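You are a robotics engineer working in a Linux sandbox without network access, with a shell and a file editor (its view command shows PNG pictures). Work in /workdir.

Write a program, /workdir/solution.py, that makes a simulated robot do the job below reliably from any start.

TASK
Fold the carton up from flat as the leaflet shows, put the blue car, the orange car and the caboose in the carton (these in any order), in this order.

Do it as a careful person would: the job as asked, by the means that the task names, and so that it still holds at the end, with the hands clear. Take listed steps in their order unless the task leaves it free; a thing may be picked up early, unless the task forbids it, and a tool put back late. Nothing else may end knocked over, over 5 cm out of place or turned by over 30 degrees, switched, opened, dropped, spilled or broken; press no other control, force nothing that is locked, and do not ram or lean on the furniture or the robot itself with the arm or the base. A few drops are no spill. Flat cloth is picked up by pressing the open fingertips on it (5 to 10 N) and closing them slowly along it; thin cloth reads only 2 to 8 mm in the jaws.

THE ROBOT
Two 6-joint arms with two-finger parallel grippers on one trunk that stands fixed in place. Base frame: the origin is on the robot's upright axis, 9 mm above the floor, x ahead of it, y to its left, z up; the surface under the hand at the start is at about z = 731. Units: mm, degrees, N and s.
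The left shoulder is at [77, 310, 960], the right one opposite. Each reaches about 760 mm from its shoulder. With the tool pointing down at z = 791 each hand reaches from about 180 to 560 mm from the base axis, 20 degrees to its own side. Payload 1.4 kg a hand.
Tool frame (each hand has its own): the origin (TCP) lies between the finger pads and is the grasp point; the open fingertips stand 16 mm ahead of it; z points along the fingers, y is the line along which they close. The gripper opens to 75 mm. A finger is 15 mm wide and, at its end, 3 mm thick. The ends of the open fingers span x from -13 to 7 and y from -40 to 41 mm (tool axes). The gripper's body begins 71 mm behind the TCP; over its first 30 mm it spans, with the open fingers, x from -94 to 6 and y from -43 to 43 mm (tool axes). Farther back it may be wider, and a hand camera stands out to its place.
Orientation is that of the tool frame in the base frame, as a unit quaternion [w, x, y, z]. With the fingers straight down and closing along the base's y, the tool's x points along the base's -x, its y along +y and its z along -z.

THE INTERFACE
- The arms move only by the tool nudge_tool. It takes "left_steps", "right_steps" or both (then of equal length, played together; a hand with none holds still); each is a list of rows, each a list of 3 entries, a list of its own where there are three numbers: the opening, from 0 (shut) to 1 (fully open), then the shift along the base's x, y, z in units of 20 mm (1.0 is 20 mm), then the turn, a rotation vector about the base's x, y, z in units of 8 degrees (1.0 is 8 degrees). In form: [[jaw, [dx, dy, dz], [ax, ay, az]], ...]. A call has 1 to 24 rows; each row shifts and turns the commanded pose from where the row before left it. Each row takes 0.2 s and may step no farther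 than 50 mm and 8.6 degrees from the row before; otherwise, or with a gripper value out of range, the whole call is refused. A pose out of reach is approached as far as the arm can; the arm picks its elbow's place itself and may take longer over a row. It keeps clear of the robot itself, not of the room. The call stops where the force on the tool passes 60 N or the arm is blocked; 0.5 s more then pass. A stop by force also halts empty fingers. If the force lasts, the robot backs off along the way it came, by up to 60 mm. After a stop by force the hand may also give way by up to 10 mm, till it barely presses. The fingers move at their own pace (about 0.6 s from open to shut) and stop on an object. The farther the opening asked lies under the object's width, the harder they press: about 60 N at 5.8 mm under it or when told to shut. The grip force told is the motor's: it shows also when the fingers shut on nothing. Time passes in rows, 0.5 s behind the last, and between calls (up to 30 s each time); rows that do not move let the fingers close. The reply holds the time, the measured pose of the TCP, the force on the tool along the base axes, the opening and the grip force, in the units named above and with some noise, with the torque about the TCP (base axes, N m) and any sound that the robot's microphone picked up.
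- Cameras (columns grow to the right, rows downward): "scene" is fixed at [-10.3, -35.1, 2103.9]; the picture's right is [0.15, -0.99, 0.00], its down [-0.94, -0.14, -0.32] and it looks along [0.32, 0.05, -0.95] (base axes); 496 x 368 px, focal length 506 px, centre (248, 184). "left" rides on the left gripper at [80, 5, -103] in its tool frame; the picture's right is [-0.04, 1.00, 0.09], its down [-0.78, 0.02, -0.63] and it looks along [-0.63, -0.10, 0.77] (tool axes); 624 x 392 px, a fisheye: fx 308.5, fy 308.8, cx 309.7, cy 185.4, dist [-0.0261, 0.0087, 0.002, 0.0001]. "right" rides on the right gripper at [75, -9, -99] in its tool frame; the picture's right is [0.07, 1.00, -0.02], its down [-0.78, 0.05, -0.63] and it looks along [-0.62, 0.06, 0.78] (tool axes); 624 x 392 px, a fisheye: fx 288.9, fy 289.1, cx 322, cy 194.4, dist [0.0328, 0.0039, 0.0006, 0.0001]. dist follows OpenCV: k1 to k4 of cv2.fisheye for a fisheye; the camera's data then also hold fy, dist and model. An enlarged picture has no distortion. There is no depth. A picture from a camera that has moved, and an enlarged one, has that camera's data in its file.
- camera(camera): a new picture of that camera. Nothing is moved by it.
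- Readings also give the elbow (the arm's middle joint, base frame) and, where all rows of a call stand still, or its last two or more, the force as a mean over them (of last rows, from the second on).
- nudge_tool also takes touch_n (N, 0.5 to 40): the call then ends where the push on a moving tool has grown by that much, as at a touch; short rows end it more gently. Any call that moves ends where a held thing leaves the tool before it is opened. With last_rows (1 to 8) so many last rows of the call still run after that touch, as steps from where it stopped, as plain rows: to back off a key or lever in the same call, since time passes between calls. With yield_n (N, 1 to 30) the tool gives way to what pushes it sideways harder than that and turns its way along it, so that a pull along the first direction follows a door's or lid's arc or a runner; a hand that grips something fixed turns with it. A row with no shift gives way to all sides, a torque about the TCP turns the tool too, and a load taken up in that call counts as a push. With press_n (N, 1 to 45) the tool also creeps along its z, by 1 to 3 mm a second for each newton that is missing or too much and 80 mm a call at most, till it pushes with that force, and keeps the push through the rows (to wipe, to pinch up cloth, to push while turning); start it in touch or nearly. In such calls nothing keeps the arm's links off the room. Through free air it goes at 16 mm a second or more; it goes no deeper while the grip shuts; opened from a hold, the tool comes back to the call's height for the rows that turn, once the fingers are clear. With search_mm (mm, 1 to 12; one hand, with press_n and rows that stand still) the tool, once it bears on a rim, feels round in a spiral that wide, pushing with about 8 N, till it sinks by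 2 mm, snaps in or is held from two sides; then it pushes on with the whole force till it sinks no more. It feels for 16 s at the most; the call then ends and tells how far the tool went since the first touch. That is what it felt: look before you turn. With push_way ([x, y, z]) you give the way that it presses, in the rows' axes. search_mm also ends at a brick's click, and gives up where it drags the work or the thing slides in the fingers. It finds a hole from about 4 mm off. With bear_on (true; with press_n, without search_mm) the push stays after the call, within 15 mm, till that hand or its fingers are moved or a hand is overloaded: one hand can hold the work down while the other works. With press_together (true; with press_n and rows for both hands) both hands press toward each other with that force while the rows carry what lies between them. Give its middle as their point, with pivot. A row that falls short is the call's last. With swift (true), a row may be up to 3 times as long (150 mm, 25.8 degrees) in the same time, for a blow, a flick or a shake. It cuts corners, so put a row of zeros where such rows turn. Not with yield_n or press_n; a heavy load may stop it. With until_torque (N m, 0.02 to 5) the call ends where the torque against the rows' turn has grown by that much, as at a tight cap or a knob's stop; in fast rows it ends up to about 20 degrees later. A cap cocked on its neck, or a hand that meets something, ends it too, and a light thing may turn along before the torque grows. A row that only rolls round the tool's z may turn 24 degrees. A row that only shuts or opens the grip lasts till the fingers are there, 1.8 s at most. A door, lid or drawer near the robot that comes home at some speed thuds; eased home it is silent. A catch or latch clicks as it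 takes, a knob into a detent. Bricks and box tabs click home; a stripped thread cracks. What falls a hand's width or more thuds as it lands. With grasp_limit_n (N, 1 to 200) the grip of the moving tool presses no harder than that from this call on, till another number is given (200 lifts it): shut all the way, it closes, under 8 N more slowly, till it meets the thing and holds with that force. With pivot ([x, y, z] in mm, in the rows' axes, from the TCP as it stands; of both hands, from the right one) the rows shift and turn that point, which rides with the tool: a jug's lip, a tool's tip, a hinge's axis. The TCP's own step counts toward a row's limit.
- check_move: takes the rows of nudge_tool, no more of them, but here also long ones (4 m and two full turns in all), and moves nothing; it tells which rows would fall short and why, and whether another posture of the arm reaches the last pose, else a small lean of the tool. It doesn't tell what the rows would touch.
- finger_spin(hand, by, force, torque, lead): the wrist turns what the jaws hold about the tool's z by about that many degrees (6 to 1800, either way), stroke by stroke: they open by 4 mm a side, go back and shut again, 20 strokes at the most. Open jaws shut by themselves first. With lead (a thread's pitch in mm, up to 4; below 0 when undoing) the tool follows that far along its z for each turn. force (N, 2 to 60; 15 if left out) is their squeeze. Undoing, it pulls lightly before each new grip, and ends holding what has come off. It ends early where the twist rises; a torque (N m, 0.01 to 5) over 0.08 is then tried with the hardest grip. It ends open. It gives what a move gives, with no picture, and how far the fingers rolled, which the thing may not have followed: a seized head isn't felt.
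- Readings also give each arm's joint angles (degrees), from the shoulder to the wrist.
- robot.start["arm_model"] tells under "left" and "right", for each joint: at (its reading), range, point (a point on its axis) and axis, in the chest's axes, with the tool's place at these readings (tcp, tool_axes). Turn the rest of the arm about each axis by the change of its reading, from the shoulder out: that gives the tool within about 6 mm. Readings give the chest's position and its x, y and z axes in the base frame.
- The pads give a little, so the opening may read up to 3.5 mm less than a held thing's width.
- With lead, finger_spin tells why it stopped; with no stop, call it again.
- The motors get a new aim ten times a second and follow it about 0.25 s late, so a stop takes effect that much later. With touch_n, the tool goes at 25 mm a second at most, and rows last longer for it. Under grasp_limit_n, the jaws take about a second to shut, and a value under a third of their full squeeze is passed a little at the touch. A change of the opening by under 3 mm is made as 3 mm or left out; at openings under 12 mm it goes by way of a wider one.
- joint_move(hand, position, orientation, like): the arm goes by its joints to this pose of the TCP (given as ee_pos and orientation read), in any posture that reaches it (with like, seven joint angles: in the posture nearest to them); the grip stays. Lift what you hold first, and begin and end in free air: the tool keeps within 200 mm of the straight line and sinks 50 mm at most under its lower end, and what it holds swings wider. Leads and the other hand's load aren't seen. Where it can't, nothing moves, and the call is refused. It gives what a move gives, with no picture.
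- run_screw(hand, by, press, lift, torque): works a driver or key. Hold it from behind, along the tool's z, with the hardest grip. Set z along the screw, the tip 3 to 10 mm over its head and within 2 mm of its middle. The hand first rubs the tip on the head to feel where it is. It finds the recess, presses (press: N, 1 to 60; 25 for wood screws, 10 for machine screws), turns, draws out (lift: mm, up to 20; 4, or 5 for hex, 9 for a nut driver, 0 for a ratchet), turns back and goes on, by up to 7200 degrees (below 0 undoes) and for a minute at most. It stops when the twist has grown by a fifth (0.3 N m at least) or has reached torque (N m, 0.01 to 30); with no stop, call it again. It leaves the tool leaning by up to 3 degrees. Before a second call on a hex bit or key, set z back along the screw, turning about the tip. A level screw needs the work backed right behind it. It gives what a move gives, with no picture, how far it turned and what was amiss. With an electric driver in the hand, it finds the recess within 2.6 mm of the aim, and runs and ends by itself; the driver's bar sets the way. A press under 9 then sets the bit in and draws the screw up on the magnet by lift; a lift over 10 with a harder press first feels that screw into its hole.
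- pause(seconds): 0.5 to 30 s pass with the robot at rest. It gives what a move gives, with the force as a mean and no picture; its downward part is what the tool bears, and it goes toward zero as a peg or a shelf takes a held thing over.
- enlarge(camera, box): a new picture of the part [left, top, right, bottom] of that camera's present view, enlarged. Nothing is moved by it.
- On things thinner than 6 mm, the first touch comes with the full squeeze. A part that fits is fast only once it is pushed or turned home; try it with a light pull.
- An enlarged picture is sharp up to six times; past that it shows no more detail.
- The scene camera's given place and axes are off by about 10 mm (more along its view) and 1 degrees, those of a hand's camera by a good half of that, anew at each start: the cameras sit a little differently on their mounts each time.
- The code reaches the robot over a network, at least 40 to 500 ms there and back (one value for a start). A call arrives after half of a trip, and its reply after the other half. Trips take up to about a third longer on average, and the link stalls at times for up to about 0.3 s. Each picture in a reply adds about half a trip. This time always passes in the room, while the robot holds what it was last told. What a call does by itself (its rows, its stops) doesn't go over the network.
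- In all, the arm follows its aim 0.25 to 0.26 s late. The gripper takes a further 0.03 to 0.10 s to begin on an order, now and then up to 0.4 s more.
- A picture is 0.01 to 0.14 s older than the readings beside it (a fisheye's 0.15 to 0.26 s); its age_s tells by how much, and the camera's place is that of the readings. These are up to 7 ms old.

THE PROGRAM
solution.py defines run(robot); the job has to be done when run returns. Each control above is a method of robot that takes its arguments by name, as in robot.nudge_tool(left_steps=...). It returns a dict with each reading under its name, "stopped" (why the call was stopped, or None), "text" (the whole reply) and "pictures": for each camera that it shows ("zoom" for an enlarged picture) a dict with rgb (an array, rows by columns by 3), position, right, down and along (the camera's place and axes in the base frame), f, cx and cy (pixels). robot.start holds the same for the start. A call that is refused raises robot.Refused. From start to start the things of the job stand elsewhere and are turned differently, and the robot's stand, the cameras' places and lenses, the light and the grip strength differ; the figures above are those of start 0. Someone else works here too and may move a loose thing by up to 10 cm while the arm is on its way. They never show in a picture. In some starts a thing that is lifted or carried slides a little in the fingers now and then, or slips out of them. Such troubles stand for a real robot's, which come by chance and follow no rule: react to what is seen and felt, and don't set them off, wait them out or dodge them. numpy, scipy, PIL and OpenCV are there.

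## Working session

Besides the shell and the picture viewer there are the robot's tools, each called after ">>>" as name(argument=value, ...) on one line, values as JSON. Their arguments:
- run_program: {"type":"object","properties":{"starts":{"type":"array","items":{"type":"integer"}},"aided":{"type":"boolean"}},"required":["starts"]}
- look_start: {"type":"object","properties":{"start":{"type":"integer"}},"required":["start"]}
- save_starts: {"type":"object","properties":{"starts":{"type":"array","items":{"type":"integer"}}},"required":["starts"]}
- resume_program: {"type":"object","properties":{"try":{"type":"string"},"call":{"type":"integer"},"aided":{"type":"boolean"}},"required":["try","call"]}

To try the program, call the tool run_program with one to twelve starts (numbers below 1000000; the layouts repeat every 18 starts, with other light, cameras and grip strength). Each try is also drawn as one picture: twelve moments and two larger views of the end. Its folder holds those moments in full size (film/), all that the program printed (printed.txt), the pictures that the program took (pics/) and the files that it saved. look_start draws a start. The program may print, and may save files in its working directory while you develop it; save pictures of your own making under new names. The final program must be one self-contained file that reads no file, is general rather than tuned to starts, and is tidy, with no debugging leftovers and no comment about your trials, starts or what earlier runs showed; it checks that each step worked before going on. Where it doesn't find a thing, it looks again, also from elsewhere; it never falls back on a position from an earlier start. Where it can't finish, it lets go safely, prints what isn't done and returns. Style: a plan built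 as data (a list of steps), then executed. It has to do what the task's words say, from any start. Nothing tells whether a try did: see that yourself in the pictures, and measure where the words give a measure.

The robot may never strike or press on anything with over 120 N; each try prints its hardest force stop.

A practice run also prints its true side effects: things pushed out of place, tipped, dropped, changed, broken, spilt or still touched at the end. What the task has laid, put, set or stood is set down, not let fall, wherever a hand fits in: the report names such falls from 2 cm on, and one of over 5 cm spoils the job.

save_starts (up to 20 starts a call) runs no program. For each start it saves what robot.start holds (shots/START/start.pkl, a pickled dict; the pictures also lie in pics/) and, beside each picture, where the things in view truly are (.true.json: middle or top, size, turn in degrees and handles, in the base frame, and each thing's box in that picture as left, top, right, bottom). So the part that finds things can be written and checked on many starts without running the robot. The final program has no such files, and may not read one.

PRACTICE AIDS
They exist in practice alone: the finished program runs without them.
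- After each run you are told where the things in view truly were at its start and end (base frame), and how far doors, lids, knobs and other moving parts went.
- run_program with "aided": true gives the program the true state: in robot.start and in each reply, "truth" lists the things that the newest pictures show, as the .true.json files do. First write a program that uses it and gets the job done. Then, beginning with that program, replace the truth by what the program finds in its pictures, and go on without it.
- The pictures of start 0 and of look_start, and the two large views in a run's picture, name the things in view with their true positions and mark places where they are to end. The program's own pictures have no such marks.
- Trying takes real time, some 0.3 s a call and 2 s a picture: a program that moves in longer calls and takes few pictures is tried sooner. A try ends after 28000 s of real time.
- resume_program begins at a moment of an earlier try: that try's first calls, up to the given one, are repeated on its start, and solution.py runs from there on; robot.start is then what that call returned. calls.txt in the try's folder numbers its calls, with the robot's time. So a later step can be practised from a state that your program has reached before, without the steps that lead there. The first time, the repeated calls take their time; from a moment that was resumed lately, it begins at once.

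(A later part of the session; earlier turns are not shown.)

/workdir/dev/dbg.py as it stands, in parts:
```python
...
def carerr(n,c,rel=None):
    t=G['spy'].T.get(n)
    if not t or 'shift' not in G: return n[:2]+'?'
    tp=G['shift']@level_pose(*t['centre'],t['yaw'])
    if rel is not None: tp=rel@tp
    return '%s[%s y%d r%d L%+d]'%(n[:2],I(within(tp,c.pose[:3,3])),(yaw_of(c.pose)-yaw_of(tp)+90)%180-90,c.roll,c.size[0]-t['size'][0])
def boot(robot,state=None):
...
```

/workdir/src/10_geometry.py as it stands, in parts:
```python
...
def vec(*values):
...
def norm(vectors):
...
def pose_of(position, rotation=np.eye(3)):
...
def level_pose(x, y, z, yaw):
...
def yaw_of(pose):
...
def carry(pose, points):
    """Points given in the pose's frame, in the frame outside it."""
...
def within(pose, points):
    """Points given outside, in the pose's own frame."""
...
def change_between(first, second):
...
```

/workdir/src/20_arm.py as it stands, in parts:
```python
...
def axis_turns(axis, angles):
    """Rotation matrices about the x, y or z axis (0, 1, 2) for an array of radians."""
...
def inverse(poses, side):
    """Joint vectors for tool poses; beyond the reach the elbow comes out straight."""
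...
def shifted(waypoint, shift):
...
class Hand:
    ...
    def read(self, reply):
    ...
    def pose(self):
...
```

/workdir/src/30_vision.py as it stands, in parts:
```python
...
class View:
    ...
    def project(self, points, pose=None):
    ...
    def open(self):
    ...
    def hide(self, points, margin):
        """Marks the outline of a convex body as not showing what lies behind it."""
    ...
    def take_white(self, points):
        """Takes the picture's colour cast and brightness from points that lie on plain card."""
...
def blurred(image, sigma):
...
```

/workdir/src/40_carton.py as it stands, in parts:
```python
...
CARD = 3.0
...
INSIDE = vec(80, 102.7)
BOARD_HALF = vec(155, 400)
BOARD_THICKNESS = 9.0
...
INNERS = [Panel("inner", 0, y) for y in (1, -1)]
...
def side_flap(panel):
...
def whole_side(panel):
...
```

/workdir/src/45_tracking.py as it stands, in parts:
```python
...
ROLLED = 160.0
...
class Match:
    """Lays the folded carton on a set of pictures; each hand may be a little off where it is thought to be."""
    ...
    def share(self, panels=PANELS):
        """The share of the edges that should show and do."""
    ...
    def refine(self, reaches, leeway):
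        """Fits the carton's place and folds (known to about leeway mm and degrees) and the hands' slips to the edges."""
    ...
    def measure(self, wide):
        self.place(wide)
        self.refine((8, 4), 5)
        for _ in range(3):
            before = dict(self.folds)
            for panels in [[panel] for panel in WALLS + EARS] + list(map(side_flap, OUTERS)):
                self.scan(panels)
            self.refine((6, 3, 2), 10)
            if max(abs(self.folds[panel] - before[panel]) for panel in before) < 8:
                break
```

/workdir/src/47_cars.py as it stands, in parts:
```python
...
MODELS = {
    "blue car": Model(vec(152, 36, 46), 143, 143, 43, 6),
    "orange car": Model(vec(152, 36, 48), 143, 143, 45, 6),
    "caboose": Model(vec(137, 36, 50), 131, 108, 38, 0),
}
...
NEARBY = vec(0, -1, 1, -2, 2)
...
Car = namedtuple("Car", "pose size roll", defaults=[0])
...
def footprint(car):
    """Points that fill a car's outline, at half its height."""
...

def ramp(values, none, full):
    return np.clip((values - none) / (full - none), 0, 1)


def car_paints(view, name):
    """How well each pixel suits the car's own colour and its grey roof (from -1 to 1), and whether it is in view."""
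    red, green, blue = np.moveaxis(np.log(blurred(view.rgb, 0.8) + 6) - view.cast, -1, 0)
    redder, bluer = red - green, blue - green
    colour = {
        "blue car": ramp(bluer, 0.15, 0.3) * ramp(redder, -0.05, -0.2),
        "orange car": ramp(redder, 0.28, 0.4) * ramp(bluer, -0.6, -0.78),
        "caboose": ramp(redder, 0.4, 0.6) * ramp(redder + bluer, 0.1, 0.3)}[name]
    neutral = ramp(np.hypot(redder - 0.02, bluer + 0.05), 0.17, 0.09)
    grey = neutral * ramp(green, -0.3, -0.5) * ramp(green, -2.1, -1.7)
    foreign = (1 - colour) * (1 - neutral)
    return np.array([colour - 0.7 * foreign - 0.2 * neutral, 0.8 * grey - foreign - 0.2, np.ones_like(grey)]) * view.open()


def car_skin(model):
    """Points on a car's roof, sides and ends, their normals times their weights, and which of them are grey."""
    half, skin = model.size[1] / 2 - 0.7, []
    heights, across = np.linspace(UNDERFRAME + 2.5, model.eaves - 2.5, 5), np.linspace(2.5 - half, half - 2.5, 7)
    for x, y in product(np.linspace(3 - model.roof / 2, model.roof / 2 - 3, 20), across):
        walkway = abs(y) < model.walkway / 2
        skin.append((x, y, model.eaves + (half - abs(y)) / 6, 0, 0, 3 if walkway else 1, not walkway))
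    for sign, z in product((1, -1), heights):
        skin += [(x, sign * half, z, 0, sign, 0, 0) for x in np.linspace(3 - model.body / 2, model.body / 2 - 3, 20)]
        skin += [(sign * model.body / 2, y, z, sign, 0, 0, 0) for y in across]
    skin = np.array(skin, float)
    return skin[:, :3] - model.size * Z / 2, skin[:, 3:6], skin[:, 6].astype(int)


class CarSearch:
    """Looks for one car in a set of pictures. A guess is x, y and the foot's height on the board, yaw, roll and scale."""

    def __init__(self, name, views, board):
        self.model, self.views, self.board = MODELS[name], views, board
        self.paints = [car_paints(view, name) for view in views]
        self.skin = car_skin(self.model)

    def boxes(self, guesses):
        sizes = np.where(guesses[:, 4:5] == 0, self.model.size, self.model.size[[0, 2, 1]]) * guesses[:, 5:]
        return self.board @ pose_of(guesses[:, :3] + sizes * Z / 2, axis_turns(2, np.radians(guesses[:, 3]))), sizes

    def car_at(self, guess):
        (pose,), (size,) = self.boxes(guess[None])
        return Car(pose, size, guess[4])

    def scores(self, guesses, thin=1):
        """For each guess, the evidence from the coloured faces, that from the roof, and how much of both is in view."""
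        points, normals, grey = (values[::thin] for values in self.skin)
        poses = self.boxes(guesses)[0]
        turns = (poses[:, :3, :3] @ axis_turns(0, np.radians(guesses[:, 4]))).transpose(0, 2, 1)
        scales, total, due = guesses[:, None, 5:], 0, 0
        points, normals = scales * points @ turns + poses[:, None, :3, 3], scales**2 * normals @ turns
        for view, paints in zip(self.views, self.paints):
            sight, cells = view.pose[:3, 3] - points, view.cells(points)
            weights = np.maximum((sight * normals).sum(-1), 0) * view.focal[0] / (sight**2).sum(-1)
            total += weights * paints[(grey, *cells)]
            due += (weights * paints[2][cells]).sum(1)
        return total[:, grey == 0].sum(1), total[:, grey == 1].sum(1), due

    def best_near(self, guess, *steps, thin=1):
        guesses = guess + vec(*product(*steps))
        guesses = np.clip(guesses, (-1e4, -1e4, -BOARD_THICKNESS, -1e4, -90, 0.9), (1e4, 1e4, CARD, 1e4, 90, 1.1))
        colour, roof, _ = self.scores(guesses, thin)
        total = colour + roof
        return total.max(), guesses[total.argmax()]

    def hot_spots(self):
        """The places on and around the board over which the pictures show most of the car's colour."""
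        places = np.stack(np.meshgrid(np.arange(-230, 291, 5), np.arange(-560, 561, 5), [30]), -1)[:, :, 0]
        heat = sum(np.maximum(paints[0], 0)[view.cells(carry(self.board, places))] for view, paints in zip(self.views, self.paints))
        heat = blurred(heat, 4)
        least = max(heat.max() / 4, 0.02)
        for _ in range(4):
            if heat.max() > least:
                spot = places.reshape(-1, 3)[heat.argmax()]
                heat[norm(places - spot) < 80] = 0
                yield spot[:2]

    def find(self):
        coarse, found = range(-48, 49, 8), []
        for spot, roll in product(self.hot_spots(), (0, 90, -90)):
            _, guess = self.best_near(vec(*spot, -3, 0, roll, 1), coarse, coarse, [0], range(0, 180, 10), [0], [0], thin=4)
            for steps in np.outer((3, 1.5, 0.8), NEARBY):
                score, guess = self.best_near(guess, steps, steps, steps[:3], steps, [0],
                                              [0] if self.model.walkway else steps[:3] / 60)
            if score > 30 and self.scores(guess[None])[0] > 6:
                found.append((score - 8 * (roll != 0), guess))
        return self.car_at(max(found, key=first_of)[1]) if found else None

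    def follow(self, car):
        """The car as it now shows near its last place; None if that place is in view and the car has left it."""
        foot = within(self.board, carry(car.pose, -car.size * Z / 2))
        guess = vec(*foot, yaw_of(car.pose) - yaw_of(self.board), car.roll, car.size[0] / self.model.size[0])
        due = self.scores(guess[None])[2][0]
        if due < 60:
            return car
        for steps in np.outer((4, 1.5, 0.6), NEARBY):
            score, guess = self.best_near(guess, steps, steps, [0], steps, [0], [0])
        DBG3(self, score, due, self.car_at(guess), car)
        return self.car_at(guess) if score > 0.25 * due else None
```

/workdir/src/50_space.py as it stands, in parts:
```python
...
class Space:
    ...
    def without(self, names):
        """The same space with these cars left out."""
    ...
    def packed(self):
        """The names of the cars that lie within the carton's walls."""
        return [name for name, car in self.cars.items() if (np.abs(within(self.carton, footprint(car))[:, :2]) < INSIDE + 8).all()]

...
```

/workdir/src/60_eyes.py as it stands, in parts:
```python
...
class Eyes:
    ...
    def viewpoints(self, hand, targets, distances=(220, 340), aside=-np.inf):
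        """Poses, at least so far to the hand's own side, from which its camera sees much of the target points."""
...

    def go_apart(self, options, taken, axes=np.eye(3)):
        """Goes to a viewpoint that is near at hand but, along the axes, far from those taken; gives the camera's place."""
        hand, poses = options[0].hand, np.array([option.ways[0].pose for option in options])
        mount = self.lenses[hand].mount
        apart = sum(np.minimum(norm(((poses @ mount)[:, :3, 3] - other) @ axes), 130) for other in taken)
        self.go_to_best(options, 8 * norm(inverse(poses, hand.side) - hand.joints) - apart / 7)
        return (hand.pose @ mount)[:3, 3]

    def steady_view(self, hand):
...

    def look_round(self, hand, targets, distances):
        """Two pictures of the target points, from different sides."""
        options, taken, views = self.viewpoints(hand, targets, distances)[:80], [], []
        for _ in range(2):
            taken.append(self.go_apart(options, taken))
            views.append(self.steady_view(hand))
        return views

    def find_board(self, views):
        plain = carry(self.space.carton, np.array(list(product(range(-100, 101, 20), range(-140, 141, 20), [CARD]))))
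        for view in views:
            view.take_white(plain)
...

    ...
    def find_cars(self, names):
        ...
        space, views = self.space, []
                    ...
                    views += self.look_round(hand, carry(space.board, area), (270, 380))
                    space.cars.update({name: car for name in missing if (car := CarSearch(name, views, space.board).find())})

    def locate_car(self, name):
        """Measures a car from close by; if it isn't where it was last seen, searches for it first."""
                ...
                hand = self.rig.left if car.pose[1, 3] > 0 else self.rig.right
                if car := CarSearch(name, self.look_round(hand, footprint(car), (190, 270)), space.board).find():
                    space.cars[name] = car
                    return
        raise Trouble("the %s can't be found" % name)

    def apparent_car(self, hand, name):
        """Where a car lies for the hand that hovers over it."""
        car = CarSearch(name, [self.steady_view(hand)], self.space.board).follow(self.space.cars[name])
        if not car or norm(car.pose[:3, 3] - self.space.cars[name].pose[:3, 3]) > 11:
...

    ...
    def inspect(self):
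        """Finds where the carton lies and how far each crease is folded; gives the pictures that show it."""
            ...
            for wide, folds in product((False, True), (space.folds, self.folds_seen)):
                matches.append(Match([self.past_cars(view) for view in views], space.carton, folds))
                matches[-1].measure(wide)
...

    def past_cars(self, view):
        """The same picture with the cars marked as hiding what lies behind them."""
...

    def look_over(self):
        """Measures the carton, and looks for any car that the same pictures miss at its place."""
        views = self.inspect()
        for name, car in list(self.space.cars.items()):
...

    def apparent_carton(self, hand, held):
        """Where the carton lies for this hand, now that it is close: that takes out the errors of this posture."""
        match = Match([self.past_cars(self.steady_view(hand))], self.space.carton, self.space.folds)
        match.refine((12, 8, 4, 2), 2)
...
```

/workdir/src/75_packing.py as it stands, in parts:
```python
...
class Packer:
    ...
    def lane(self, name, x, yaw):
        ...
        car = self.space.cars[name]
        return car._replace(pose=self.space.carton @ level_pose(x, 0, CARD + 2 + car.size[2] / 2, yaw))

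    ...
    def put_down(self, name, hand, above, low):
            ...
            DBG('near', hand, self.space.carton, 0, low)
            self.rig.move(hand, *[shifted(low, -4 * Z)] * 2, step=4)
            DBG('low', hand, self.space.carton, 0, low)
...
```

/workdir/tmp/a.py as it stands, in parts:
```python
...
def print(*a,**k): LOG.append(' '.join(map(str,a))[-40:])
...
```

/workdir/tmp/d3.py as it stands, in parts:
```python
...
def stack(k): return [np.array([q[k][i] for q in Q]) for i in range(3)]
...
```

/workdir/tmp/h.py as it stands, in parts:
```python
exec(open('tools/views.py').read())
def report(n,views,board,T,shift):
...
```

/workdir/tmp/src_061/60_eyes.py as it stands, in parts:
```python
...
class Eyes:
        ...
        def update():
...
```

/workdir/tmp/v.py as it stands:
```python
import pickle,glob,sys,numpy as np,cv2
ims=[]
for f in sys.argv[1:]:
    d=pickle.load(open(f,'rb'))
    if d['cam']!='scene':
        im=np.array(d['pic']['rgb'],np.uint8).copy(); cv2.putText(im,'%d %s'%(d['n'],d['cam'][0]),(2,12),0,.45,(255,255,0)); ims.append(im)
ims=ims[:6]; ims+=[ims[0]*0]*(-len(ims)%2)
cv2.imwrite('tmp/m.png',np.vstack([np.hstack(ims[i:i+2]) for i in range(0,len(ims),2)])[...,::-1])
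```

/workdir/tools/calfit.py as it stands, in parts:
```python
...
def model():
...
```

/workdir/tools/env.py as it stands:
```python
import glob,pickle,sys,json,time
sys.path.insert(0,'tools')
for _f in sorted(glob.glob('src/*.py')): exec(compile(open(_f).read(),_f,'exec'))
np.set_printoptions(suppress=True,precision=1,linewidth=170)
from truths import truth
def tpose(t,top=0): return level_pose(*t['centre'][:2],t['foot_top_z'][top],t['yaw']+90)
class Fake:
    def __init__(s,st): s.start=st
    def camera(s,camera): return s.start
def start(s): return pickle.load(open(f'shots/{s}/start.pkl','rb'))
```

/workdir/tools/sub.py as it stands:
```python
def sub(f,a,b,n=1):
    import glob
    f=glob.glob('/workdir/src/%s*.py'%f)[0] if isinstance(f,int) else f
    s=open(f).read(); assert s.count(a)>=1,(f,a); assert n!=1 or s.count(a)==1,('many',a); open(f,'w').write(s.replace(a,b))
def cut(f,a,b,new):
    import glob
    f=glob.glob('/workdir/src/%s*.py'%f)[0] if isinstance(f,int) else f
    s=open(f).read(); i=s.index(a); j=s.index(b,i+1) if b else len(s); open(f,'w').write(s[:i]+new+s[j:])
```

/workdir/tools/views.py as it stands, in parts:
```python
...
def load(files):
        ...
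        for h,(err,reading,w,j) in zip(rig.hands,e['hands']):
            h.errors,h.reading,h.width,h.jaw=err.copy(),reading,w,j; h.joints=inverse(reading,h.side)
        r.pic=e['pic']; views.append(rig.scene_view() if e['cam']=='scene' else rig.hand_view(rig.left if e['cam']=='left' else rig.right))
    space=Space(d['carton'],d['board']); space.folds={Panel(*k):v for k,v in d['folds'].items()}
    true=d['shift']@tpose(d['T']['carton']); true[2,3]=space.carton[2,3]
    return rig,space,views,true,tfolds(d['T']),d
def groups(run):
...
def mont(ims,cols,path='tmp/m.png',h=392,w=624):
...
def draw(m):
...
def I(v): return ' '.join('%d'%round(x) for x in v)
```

```bash
cd /workdir && cut -c1-220 runs/062_start8/log.txt | head -70; ls runs/062_start8 | grep view | tr '\n' ' ' | sed 's/view_//g;s/.pkl//g'
```

```text
447 follow ca[2 -2 2 y0 r0 L+0] 0.31 of 79 2 -2 2
447 t764 r7 c3 LOOK 89 90 90 90 90 90 90 90 179 179 err 0 0 0 0 0 0 -1 -4 3 4 | -2 -1 0
== blue car 2 sb0
455 located bl[4 1 -5 y0 r0 L+0]
461 follow bl[4 1 -5 y0 r0 L+0] 0.57 of 267 0 0 0
464 at car r [-1.5  0.5  0.4] w66 g0 F [ 1 -1  2] H1 
465 grip r [ 0.2  1.1 -1.6] w35 g9 F [4 2 0] H0 
470 hover r sh0.89 [-1.2  0.9  0.1] [0.1 0.  0.1]
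472 near r [-1.8 -2.7 13.7] w35 g9 F [ 0 -1  1] H1 
473 low r [-1.9 -2.3 -3.1] w35 g9 F [-2 -4  1] H1 
474 up r [-0.2 -1.  -5.6] w44 g0 F [ 1  2 -4] H0 c=(420, 47, 741, -91)
483 match 2 sh0.87
483 follow bl[-1 -2 -1 y0 r0 L+0] 0.22 of 326 1 3 0
493 located bl[-20 -1 -5 y0 r0 L+0]
493 t841 r69 c18 LOOK 89 90 90 90 90 90 90 90 179 179 err -1 -1 0 0 0 0 0 -8 6 9 | -3 0 0 bl(-51 -5 27 t0)[-19 -4 -5 y0 r0 L+0]
== caboose 2 sb0
509 found or[0 0 0 y0 r0 L+0] bl[-20 -1 -5 y0 r0 L+0] ca[-1 1 -6 y0 r0 L-3]
While trying to put the cars in the carton: the caboose can't be found
524 match 2 sh0.89
524 follow bl[-5 -1 -5 y0 r0 L+0] 0.26 of 353 12 2 0
524 follow ca[-6 15 -6 y-2 r0 L-3] 0.34 of 72 5 -14 0
524 t876 r98 c26 LOOK 89 90 90 90 90 90 90 90 179 179 err 1 0 0 0 0 0 -3 -4 8 10 | -1 2 0 bl(-51 -5 27 t0)[-8 -2 -5 y0 r0 L+0]
== orange car 7 sb0
532 located or[6 2 -2 y0 r0 L+0]
536 follow or[6 2 -2 y0 r0 L+0] 0.62 of 226 0 0 0
538 at car r [-0.8 -0.4  1.1] w66 g0 F [1 2 4] H-0 
539 grip r [-1.1 -0.7  0.2] w36 g11 F [ 0 -2  2] H0 
545 hover r sh0.93 [-2.2 -0.2  1. ] [-0.2  0.2 -0.2]
548 near r [ 0.2  0.4 17. ] w35 g10 F [-1  0  1] H1 
549 low r [1.  5.9 4.2] w35 g11 F [1 1 5] H1 
550 up r [3.6 6.  3.2] w44 g0 F [-4 -5 -2] H0 
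557 match 2 sh0.85
557 follow or[10 1 -1 y0 r0 L+0] 0.27 of 255 -9 1 0
557 t932 r147 c36 LOOK 89 90 90 90 90 90 90 90 179 179 err 0 -97 0 0 0 0 -5 -3 12 17 | 0 0 0 bl(-51 -5 27 t0)[-13 -1 -5 y0 r0 L+0] or(54 6 28 t0)[10 1 -1 y0 r0 L+0]
== caboose 0 sb1
565 located ca[0 0 -6 y0 r0 L-1]
571 follow ca[3 0 -6 y0 r0 L-1] 0.55 of 213 -3 1 0
574 at car l [0.3 1.3 3.1] w66 g0 F [-1  0  4] H0 
575 grip l [0.  1.4 1.5] w36 g11 F [ 0 -2  0] H1 
580 hover l sh0.50 [0.7 1.1 0.5] [-0.1 -0.  -0.1]
583 near l [-1.5 -1.7 14.9] w36 g12 F [-1  0  1] H2 
584 low l [-2.4 -0.1  0.5] w36 g11 F [1 0 5] H1 
585 up l [ 0.2 -0.3 -2.7] w44 g0 F [ 1  0 -3] H2 
While trying to put the cars in the carton: the carton isn't where it was
592 match 2 sh0.79
599 match 2 sh0.81
599 follow bl[-7 0 -5 y0 r0 L+0] 0.15 of 739 6 0 0
607 located bl[-27 0 -2 y0 r0 L+0]
607 follow or[20 -3 -1 y0 r0 L+0] 0.14 of 564 -10 6 0
615 located or[-24 -2 -7 y0 r0 L+0]
615 t1074 r299 c109 LOOK 89 90 90 90 90 90 90 90 179 179 err 0 -6 0 0 0 0 -3 1 18 35 | -1 1 0 bl(-51 -5 27 t0)[-27 -2 -2 y0 r0 L+0] or(54 6 28 t0)[-24 -3 -7 y0 r0 L+0]
== caboose 0 sb2
623 located ca[0 2 -6 y0 r0 L-1]
629 follow ca[2 -1 -6 y0 r0 L-1] 0.56 of 211 -2 2 0
633 at car l [-0.8  0.8  1.7] w66 g0 F [2 6 2] H1 
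634 grip l [-1.3 -0.9  1.2] w36 g10 F [-2 -6  4] H1 
639 hover l sh0.94 [ 0.2 -0.   2.5] [-0.2  0.  -0.2]
641 near l [-0.8  0.3 13. ] w36 g10 F [-1  0  2] H0 
642 low l [-2.   1.  -1.6] w36 g10 F [-5  3  5] H2 
643 up l [ 1.2  0.2 -5.4] w44 g0 F [ 3 -2 -3] H1 
650 match 2 sh0.80
657 match 2 sh0.82
657 follow bl[-32 0 -2 y0 r0 L+0] 0.32 of 817 -5 1 0
657 follow or[-29 -2 -7 y2 r0 L+0] 0.08 of 439 -5 0 0
665 located or[1 0 -3 y1 r0 L+0]
665 t1169 r385 c139 LOOK 89 90 90 90 90 90 90 90 179 179 err 0 -5 0 -2 0 2 -3 0 11 64 | 0 0 0 or(54 6 28 t0)[1 -1 -3 y1 r0 L+0] ca(0 7 29 t0)[2 0 -1 y-1 r0 L-1]
== blue car 59 sb0
675 located bl[-33 0 -8 y0 r0 L+0]
681 follow bl[-23 -5 -8 y0 r0 L+0] 0.52 of 284 9 -5 0
  ! 684 stopped in row 9 (right hand): the force on the tool changed by as much as was asked; the commanded pose now lies on the row's line, as far along as the tool got
1001 1005 1018 1020 1025 1027 1031 1037 1041 1045 1049 1053 1057 1061 1065 1076 1078 1083 1085 1089 1093 445 447 451 455 461 470 481 483 487 493 497 501 505 509 513 517 522 524 528 532 536 545 555 557 561 565 571 580 590 592 597 599 603 607 611 615 619 623 629 639 648 650 655 657 661 665 671 675 681 692 694 698 702 706 710 716 728 730 734 738 742 746 750 754 758 762 766 770 774 778 782 786 790 794 798 802 807 809 814 816 820 824 828 832 836 840 844 848 852 858 862 866 870 874 878 882 886 890 894 898 902 906 910 914 918 923 927 931 935 939 945 954 964 966 971 973 979 983 987 991 995 
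```

View /workdir/runs/062_start8/film.png

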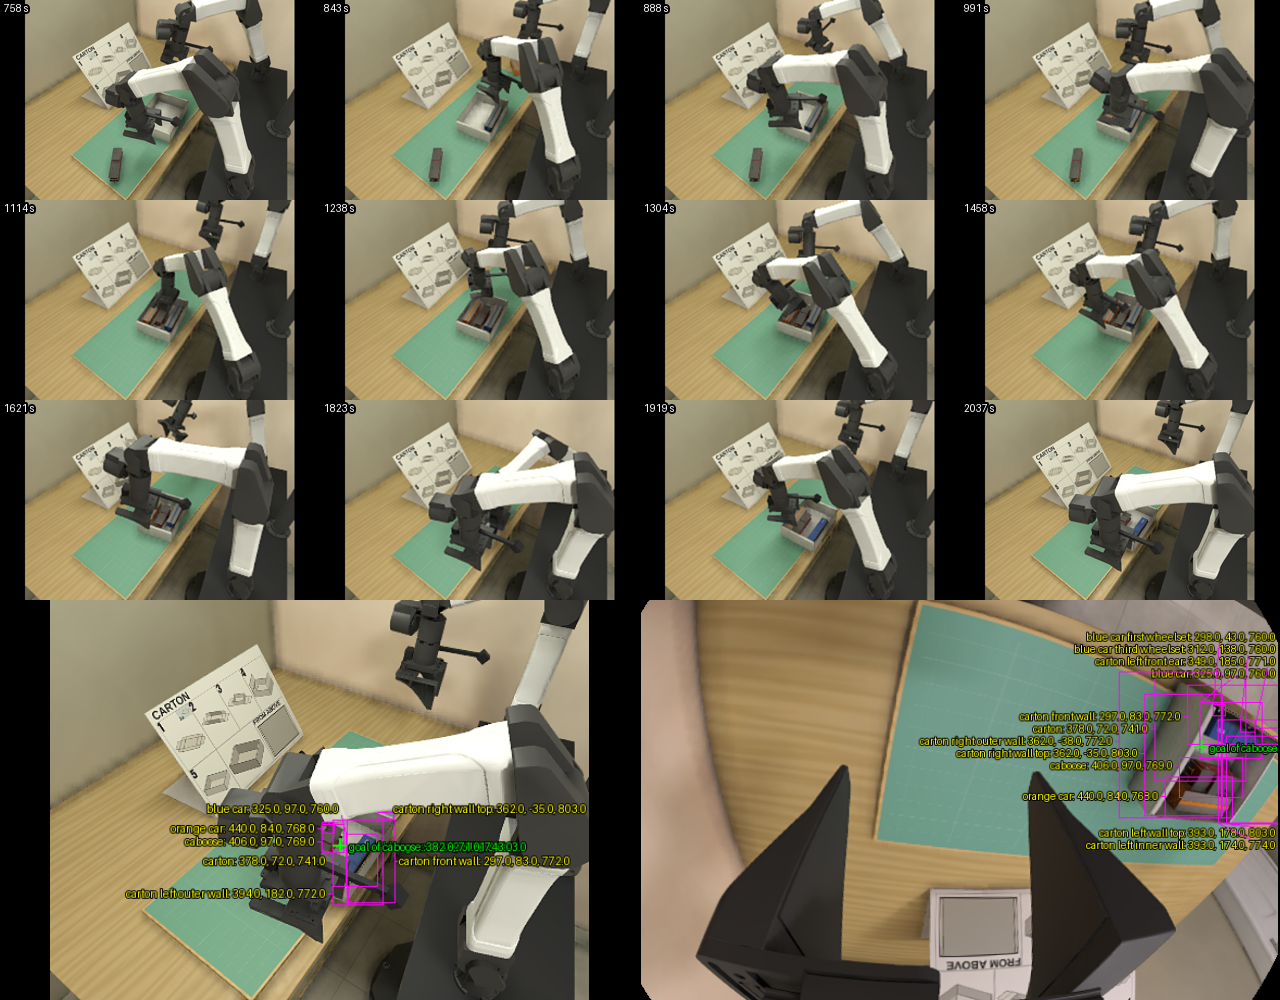

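```bash
cd /workdir && python3 tmp/v.py runs/062_start8/view_{497,501,580,655,671,675}.pkl
```

```text
(no output)
```

View /workdir/tmp/m.png

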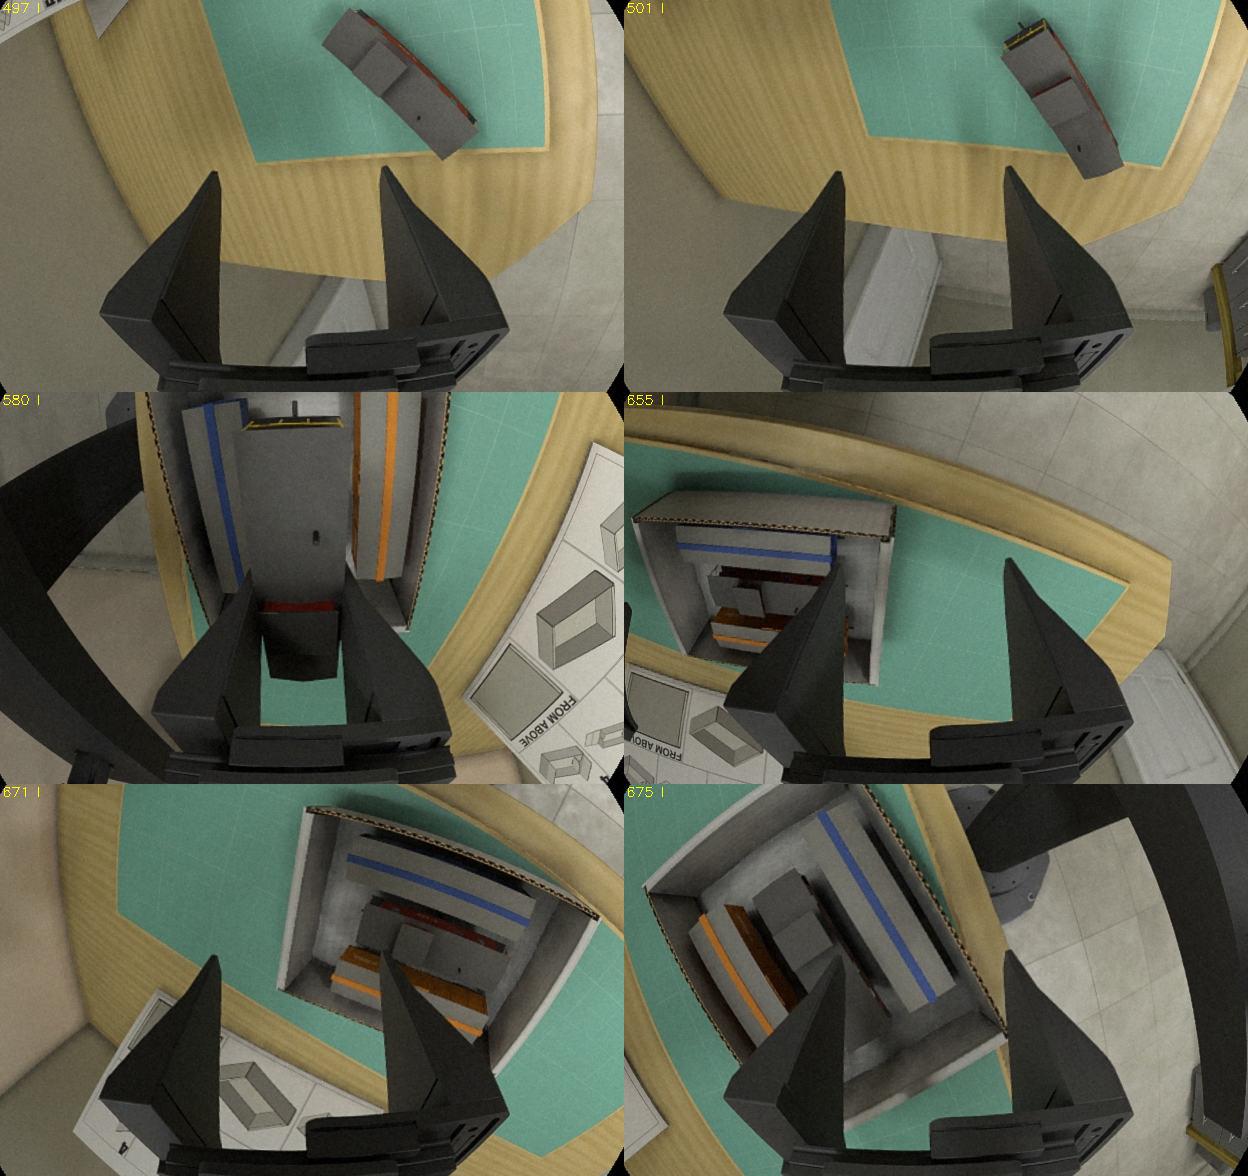

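```bash
cd /workdir && export OMP_NUM_THREADS=1 && python3 - <<'E'
exec(open('tools/sub.py').read())
sub('tools/views.py',"            h.errors,h.reading,h.width,h.jaw=err.copy(),reading,w,j; h.joints=inverse(reading,h.side)\n","""            h.errors,h.reading,h.width,h.jaw=err.copy(),reading,w,j; h.joints=inverse(reading,h.side)
        for h,c,l in zip(rig.hands,e.get('casts',()),e.get('loads',())): h.cast=c; h.load=l and Car(*l)
""")
sub('tools/views.py',"    return rig,space,views,true","""    space.cars={k:Car(*v) for k,v in d.get('cars',{}).items()}
    if 'casts' not in d:
        for v in views: v.take_white(carry(true,vec(*product(range(-70,71,10),range(-90,91,10),[CARD]))))
    return rig,space,views,true""")
E
cat > tmp/i.py <<'E'
exec(open('tools/views.py').read())
ims=[]
for n,name in((451,'blue car'),(455,'blue car'),(528,'orange car'),(532,'orange car'),(561,'caboose'),(623,'caboose')):
    rig,space,(v,),true,tf,d=load(['runs/062_start8/view_%d.pkl'%n]); t=d['T'][name]; tp=d['shift']@level_pose(*t['centre'],t['yaw'])
    u=v.project(carry(tp,vec(*product((-.55,.55),repeat=3))*t['size'])); lo=np.maximum(u.min(0)-5,0).astype(int); hi=u.max(0).astype(int)+5
    ims.append(cv2.resize(v.rgb[lo[1]:hi[1],lo[0]:hi[0]]*1.4,None,fx=4,fy=4,interpolation=cv2.INTER_CUBIC)); print(n,v.cast,t['size'],t['foot_top_z'],d['T']['carton']['foot_top_z'],I(within(tp,v.pose[:3,3])))
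mont(ims,3,h=330,w=420)
E
python3 tmp/i.py
```

```text
451 [5.4 5.3 5.3] [152.0, 36.0, 44.0] [743.0, 786.0] [740.0, 743.0] -29 25 203
455 [5.4 5.3 5.3] [152.0, 36.0, 44.0] [743.0, 786.0] [740.0, 743.0] -100 -14 244
528 [5.4 5.3 5.3] [152.0, 36.0, 46.0] [732.0, 792.0] [740.0, 743.0] -27 -55 232
532 [5.4 5.3 5.3] [152.0, 36.0, 46.0] [732.0, 792.0] [740.0, 743.0] 38 47 243
561 [5. 5. 5.] [137.0, 36.0, 47.0] [743.0, 790.0] [740.0, 743.0] 10 -99 199
623 [5. 5. 5.] [137.0, 36.0, 47.0] [743.0, 790.0] [740.0, 743.0] -54 -70 235
```

View /workdir/tmp/m.png

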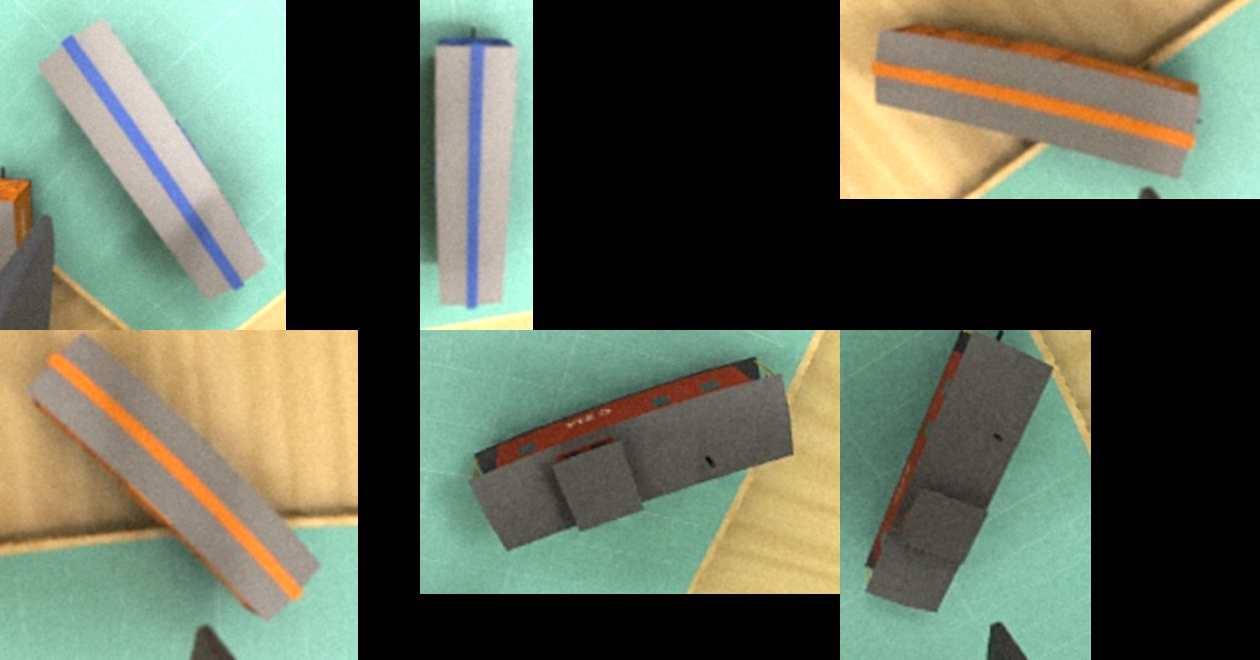

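```bash
cd /workdir && export OMP_NUM_THREADS=1 && python3 - <<'E'
exec(open('tools/sub.py').read())
sub(47,'''    foreign = (1 - colour) * (1 - neutral)
''','''    foreign = (1 - cv2.dilate(colour, np.ones((5, 5)))) * (1 - neutral) * ramp(np.max([red, green, blue], 0), -1.8, -1.3)
''')
sub(47,"model.eaves + (half - abs(y)) / 6,","model.eaves + 1.5,")
cut(47,'class CarSearch',None,'''class CarSearch:
    """Looks for one car in a set of pictures. A guess is x and y on the board, yaw, roll and scale."""

    def __init__(self, name, views, space):
        self.model, self.space = MODELS[name], space
        self.views = [past_cars(view, space.without([name]).cars.values()) for view in views]
        self.paints = [car_paints(view, name) for view in self.views]
        self.skin = car_skin(self.model)

    def boxes(self, guesses):
        """The poses and sizes of the guessed cars, each borne by what lies under its two trucks."""
        space, sizes = self.space, np.where(guesses[:, 3:4] == 0, self.model.size, self.model.size[[0, 2, 1]]) * guesses[:, 4:]
        feet, turns = guesses[:, :3] * (1, 1, 0), axis_turns(2, np.radians(guesses[:, 2]))
        off_board = np.mean([(np.abs(feet + end * turns[..., 0])[:, :2] > BOARD_HALF).any(1) for end in (-50, 50)], 0)
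        in_carton = (np.abs(within(space.carton, carry(space.board, feet))[:, :2]) < INSIDE).all(1)
        heights = np.where(in_carton, CARD, -BOARD_THICKNESS * off_board) + sizes[:, 2] / 2
        return space.board @ pose_of(feet + np.outer(heights, Z), turns), sizes

    def car_at(self, guess):
        (pose,), (size,) = self.boxes(guess[None])
        return Car(pose, size, guess[3])

    def scores(self, guesses, thin=1):
        """For each guess, the evidence for it, how much of the car's own colour shows, and how much of the car is in view."""
        points, normals, grey = (values[::thin] for values in self.skin)
        poses = self.boxes(guesses)[0]
        turns = (poses[:, :3, :3] @ axis_turns(0, np.radians(guesses[:, 3]))).transpose(0, 2, 1)
        scales, sums = guesses[:, None, 4:], 0
        points, normals = scales * points @ turns + poses[:, None, :3, 3], scales**2 * normals @ turns
        for view, paints in zip(self.views, self.paints):
            sight, cells = view.pose[:3, 3] - points, view.cells(points)
            weights = np.maximum((sight * normals).sum(-1), 0) * view.focal[0] / (sight**2).sum(-1)
            fits = paints[(grey, *cells)]
            sums += (weights * [fits, np.maximum(fits, 0) * (1 - grey), paints[2][cells]]).sum(-1)
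        return sums

    def best_near(self, guess, *steps, thin=1):
        changes = vec(*product(*steps))
        changes = changes[abs(guess[4] + changes[:, 4] - 1) < 0.11]
        scores = self.scores(guess + changes, thin)[0] - norm(changes) / 10 / thin
        return scores.max(), guess + changes[scores.argmax()]

    def hot_spots(self):
        """The places on and around the board over which the pictures show most of the car's colour."""
        places = np.stack(np.meshgrid(np.arange(-230, 291, 5), np.arange(-560, 561, 5), [30]), -1)[:, :, 0]
        points = carry(self.space.board, places)
        heat = blurred(sum(np.maximum(paints[0], 0)[view.cells(points)] for view, paints in zip(self.views, self.paints)), 4)
        least = max(heat.max() / 4, 0.01)
        for _ in range(4):
            if heat.max() > least:
                spot = places.reshape(-1, 3)[heat.argmax()]
                heat[norm(places - spot) < 80] = 0
                yield spot[:2]

    def find(self):
        coarse, found = range(-48, 49, 8), []
        for spot, roll in product(self.hot_spots(), (0, 90, -90)):
            _, guess = self.best_near(vec(*spot, 90, roll, 1), coarse, coarse, range(-90, 90, 10), [0], [0], thin=4)
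            for steps in np.outer((6, 3, 1.5, 0.8), NEARBY):
                score, guess = self.best_near(guess, steps, steps, steps, [0], [0] if self.model.walkway else steps[:3] / 100)
            if score > 30 and self.scores(guess[None])[1] > 4:
                found.append((score - 8 * (roll != 0), guess))
        return self.car_at(max(found, key=first_of)[1]) if found else None

    def follow(self, car):
        """The car as it now shows near its last place; None if that place is in view and the car has left it."""
        place = np.linalg.inv(self.space.board) @ car.pose
        guess = vec(*place[:2, 3], yaw_of(place), car.roll, np.clip(car.size[0] / self.model.size[0], 0.9, 1.1))
        due = self.scores(guess[None])[2, 0]
        if due < 60:
            return car
        for steps in np.outer((4, 1.5, 0.6), NEARBY):
            score, guess = self.best_near(guess, steps, steps, steps, [0], [0])
        DBG3(self, score, due, self.car_at(guess), car)
        return self.car_at(guess) if score > 0.12 * due else None


''')
sub(47,'''def ramp(''','''def past_cars(view, cars):
    """The same picture with these cars, and the one in its hand, marked as hiding what lies behind them."""
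    masked, load = copy(view), view.hand.load
    masked.hidden = view.hidden.copy()
    for car in [*cars] + ([load._replace(pose=view.hand.pose @ load.pose)] if load else []):
        corners = carry(car.pose, vec(*product((-0.5, 0.5), repeat=3)) * car.size)
        if (within(view.pose, corners)[:, 2] > 10).all():
            masked.hide(corners, 1)
    return masked


def ramp(''')
cut(60,'    def past_cars','    def look_over','')
sub(60,"[self.past_cars(view) for view in views]","[past_cars(view, space.cars.values()) for view in views]")
sub(60,"[self.past_cars(self.steady_view(hand))]","[past_cars(self.steady_view(hand), self.space.cars.values())]")
sub(60,"views, space.board).find()","views, space).find()")
sub(60,"[self.steady_view(hand)], self.space.board)","[self.steady_view(hand)], self.space)")
cut(60,'''                if car := CarSearch(name, self.look_round''','''                    space.cars[name] = car''','''                views = self.look_round(hand, footprint(car), (200, 280), [car.pose[:3, 3]], car.pose[:3, 1:2])
                if car := CarSearch(name, views, space).find():
''')
cut(60,'    def look_round','    def find_board','''    def look_round(self, hand, targets, distances, shunned=(), axes=np.eye(3)):
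        """Two pictures of the target points, from places that lie apart along the axes."""
        options, taken, views = self.viewpoints(hand, targets, distances)[:120], list(shunned), []
        for _ in range(2):
            taken.append(self.go_apart(options, taken, axes))
            views.append(self.steady_view(hand))
        return views

''')
sub(60,"def go_apart(self, options, taken, axes=np.eye(3)):","def go_apart(self, options, taken, axes):")
cut(60,'        views = self.inspect()','    def apparent_carton','''        space, views = self.space, self.inspect()
        for name, car in list(space.cars.items()):
            seen, inside = CarSearch(name, views, space).follow(car), name in space.packed()
            if not seen:
                with suppress(Trouble):
                    seen = self.locate_car(name)
            if inside:
                space.cars[name] = seen or car

''')
sub(60,'''                    space.cars[name] = car
                    return
''','''                    space.cars[name] = car
                    return car
''')
sub(50,"(np.abs(within(self.carton, footprint(car))[:, :2]) < INSIDE + 8).all()]","(np.abs(within(self.carton, car.pose[:3, 3])[:2]) < INSIDE).all()]")
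sub(75,"CARD + 2 + car.size[2] / 2","CARD + car.size[2] / 2")
sub(75,"shifted(low, -4 * Z)","shifted(low, -3 * Z)")
sub(45,'''            self.refine((6, 3, 2), 10)
''','''            self.refine((6, 3, 2), 10)
            for inner in INNERS:
                if self.folds[inner] > ROLLED and self.folds[side_flap(inner)[0]] > 70:
                    self.folds.update(zip(whole_side(inner), (90, 180, 90, 90)))
''')
E
cat > tmp/h.py <<'E'
exec(open('tools/views.py').read())
def DBG3(cs,s,d,*a): L.append('%.2f/%d'%(s/d,d))
def err(c,tp,t): return 'NONE' if c is None else '[%s y%d r%d L%+d]'%(I(within(tp,c.pose[:3,3])),(yaw_of(c.pose)-yaw_of(tp)+90)%180-90,c.roll,c.size[0]-t['size'][0])
run=sys.argv[1]
for g in sys.argv[2:]:
    rig,space,views,true,tf,d=load(['runs/%s/view_%03d.pkl'%(run,int(n)) for n in g.split(',')]); t0=time.time(); T=d['T']; out=[]
    space.cars={n:Car(d['shift']@level_pose(*T[n]['centre'],T[n]['yaw']),vec(*T[n]['size']),90*(T[n]['tilt']>45)) for n in MODELS if n in T}; space.carton=true
    if d['tag']=='look' and len({v.hand for v in views})>1:
        m=Match([past_cars(v,space.cars.values()) for v in views],true,tf); m.measure(False); out.append('sh%.2f %s'%(m.share(),I([m.folds[k]-tf[k] for k in tf])))
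        for v,p in zip(views,m.pictures): v.pose=true@np.linalg.inv(m.carton)@p.view.pose
    for n,c in space.cars.items():
        cs=CarSearch(n,views,space); L=[]; f=cs.follow(c); k=cs.find()
        if L or k: out.append('%s%s F%s%s %s'%(n[:2],'*'*(n in space.packed()),L,err(f,c.pose,T[n]),err(k,c.pose,T[n])))
    print(g,' | '.join(out),'%.0fs'%(time.time()-t0),flush=True)
E
python3 tmp/h.py 062_start8 451,455 461 481,483 487,493 497,501 513,517 522,524 528,532 536 555,557 561,565 571 590,592 597,599 603,607 611,615 648,650 655,657 661,665 671,675 | tr -d "'"
```

```text
451,455 bl F[0.48/498][2 1 -1 y0 r0 L+0] [3 1 -1 y0 r0 L+0] | or F[0.53/254][7 3 -2 y1 r0 L+0] [7 3 -2 y1 r0 L+0] 2s
461 bl F[0.56/276][-1 2 -1 y0 r0 L+0] [0 1 -1 y0 r0 L+0] | or F[0.56/231][8 3 -2 y1 r0 L+0] [7 3 -2 y1 r0 L+0] 1s
481,483 sh0.90 2 2 0 0 0 0 0 0 1 1 | bl* F[0.49/326][-2 1 -1 y0 r0 L+0] [-1 1 -1 y0 r0 L+0] | ca F[0.53/204][-3 -1 -1 y0 r0 L+0] [-4 0 -2 y0 r0 L-3] 5s
487,493 bl* F[0.51/508][-3 1 -1 y0 r0 L+0] [-3 1 -1 y0 r0 L+0] | or F[0.18/144][15 -1 -2 y2 r0 L+0] [29 -3 -7 y3 r0 L+0] | ca F[0.51/106][-8 -1 -1 y0 r0 L+0] [-6 0 -2 y-2 r0 L-3] 3s
497,501 ca F[0.40/394][-1 -1 -1 y0 r0 L+0] [0 0 -2 y0 r0 L-3] 1s
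513,517 ca F[0.43/411][1 -1 -1 y0 r0 L+0] [0 -2 -1 y1 r0 L-2] 1s
522,524 sh0.86 1 -1 0 0 0 0 0 0 1 1 | bl* F[0.33/354][0 -1 -1 y1 r0 L+0] [10 -1 -1 y0 r0 L+0] | ca F[0.42/81][-5 2 -1 y-1 r0 L+0] [-5 2 -3 y0 r0 L-9] 5s
528,532 or F[0.52/499][6 2 -2 y0 r0 L+0] [6 2 -2 y0 r0 L+0] 1s
536 or F[0.70/216][-6 2 -2 y0 r0 L+0] [-20 2 -2 y0 r0 L+0] 1s
555,557 sh0.83 0 -96 0 0 0 0 0 0 1 1 | bl* F[0.52/388][-1 0 -1 y0 r0 L+0] [-30 0 -1 y0 r0 L+0] | or* F[0.39/248][0 -1 -1 y0 r0 L+0] [-39 32 -1 y0 r0 L+0] | ca F[0.55/170][0 1 -1 y1 r0 L+0] [-3 1 -2 y0 r0 L-5] 9s
561,565 ca F[0.49/433][0 -2 -1 y0 r0 L+0] [-1 -1 -2 y0 r0 L-3] 1s
571 ca F[0.50/222][0 0 -1 y0 r0 L+0] NONE 1s
590,592 sh0.79 -1 -8 0 0 0 0 0 0 1 1 | bl* F[0.25/366][-2 -6 -1 y0 r0 L+0] [-2 -5 -1 y1 r0 L+0] | or* F[0.27/319][-1 -5 -1 y0 r0 L+0] [-35 21 -1 y0 r0 L+0] | ca F[0.53/191][1 4 -1 y0 r0 L+0] [0 5 -2 y0 r0 L-6] 6s
597,599 sh0.79 0 -5 0 0 0 0 0 0 1 1 | bl* F[0.37/376][1 0 -1 y0 r0 L+0] [-1 0 -1 y0 r0 L+0] | or* F[0.39/227][1 -1 -1 y0 r0 L+0] [24 -1 -1 y0 r0 L+0] | ca F[0.44/77][-9 6 -1 y0 r0 L+0] [-11 7 -2 y0 r0 L-8] 8s
603,607 bl* F[0.47/475][-1 0 -1 y0 r0 L+0] [5 0 -1 y0 r0 L+0] | or* F[0.43/354][5 -1 -1 y0 r0 L+0] [13 -1 -1 y0 r0 L+0] 4s
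611,615 bl* F[0.35/287][7 1 -1 y0 r0 L+0] [43 1 -1 y0 r0 L+0] | or* F[0.40/506][-2 0 -1 y0 r0 L+0] [10 1 -1 y0 r0 L+0] 3s
648,650 sh0.70 0 -5 0 0 0 0 0 0 1 1 | bl* F[0.36/356][-4 -1 -1 y0 r0 L+0] [-4 -1 -1 y0 r0 L+0] | or* F[0.29/248][1 -1 -1 y0 r0 L+0] [-39 28 -1 y0 r0 L+0] | ca* F[0.50/268][3 -1 -1 y1 r0 L+0] [12 -1 2 y0 r0 L+14] 5s
655,657 sh0.76 0 -5 0 0 0 0 0 0 1 1 | bl* F[0.48/374][-3 -1 -1 y0 r0 L+0] [-18 -1 -1 y0 r0 L+0] | or* F[0.47/115][3 0 -1 y0 r0 L+0] [-88 46 -1 y-70 r0 L+0] | ca* F[0.50/172][12 -1 -1 y0 r0 L+0] [0 -1 -1 y0 r0 L+0] 5s
661,665 bl* F[0.27/128][-1 0 -1 y3 r0 L+0] [29 1 -1 y3 r0 L+0] | or* F[0.62/504][0 -1 -1 y0 r0 L+0] [-16 -1 -1 y0 r0 L+0] | ca* F[0.57/323][8 0 -1 y-1 r0 L+0] [34 0 2 y0 r0 L+14] 2s
671,675 bl* F[0.45/510][-6 1 -1 y0 r0 L+0] [0 1 -1 y0 r0 L+0] | or* F[0.50/196][-12 -2 -1 y1 r0 L+0] [-46 -3 -1 y0 r0 L+0] | ca* F[0.55/292][-11 -3 -1 y0 r0 L+0] [-8 -5 2 y4 r0 L+14] 3s
```

```bash
cd /workdir && export OMP_NUM_THREADS=1 && cat > tmp/e.py <<'E'
exec(open('tools/views.py').read())
run=sys.argv[1]; ims=[]
for g in sys.argv[2:]:
    rig,space,views,true,tf,d=load(['runs/%s/view_%03d.pkl'%(run,int(n)) for n in g.split(',')])
    m=Match([past_cars(v,space.cars.values()) for v in views],space.carton,space.folds)
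    m.measure(False) if len(views)>1 else m.refine((12,8,4,2),2)
    print(g,'sh%.2f'%m.share(),I(tf.values()),'|',I([m.folds[k]-tf[k] for k in tf]),'|',I(change_between(true,m.carton)),m.slips); ims+=draw(m)
mont(ims,2)
E
python3 tmp/e.py 062_start8 555,557 648,650
```

```text
555,557 sh0.62 89 90 90 90 90 90 90 90 179 179 | 0 -4 0 0 0 0 0 0 1 1 | 0 2 0 0 0 0 [[ 1.5 -0.8 -0.   0.1  0.   0.1]
 [-1.4  0.4  1.7  0.4 -0.   0.1]]
648,650 sh0.70 89 90 90 90 90 90 90 90 179 179 | 0 -4 0 0 0 0 0 0 1 1 | -1 4 0 0 0 0 [[ 1.1  0.2 -0.9  0.2  0.  -0.4]
 [-1.2 -0.4  1.7  0.3  0.   0.6]]
```

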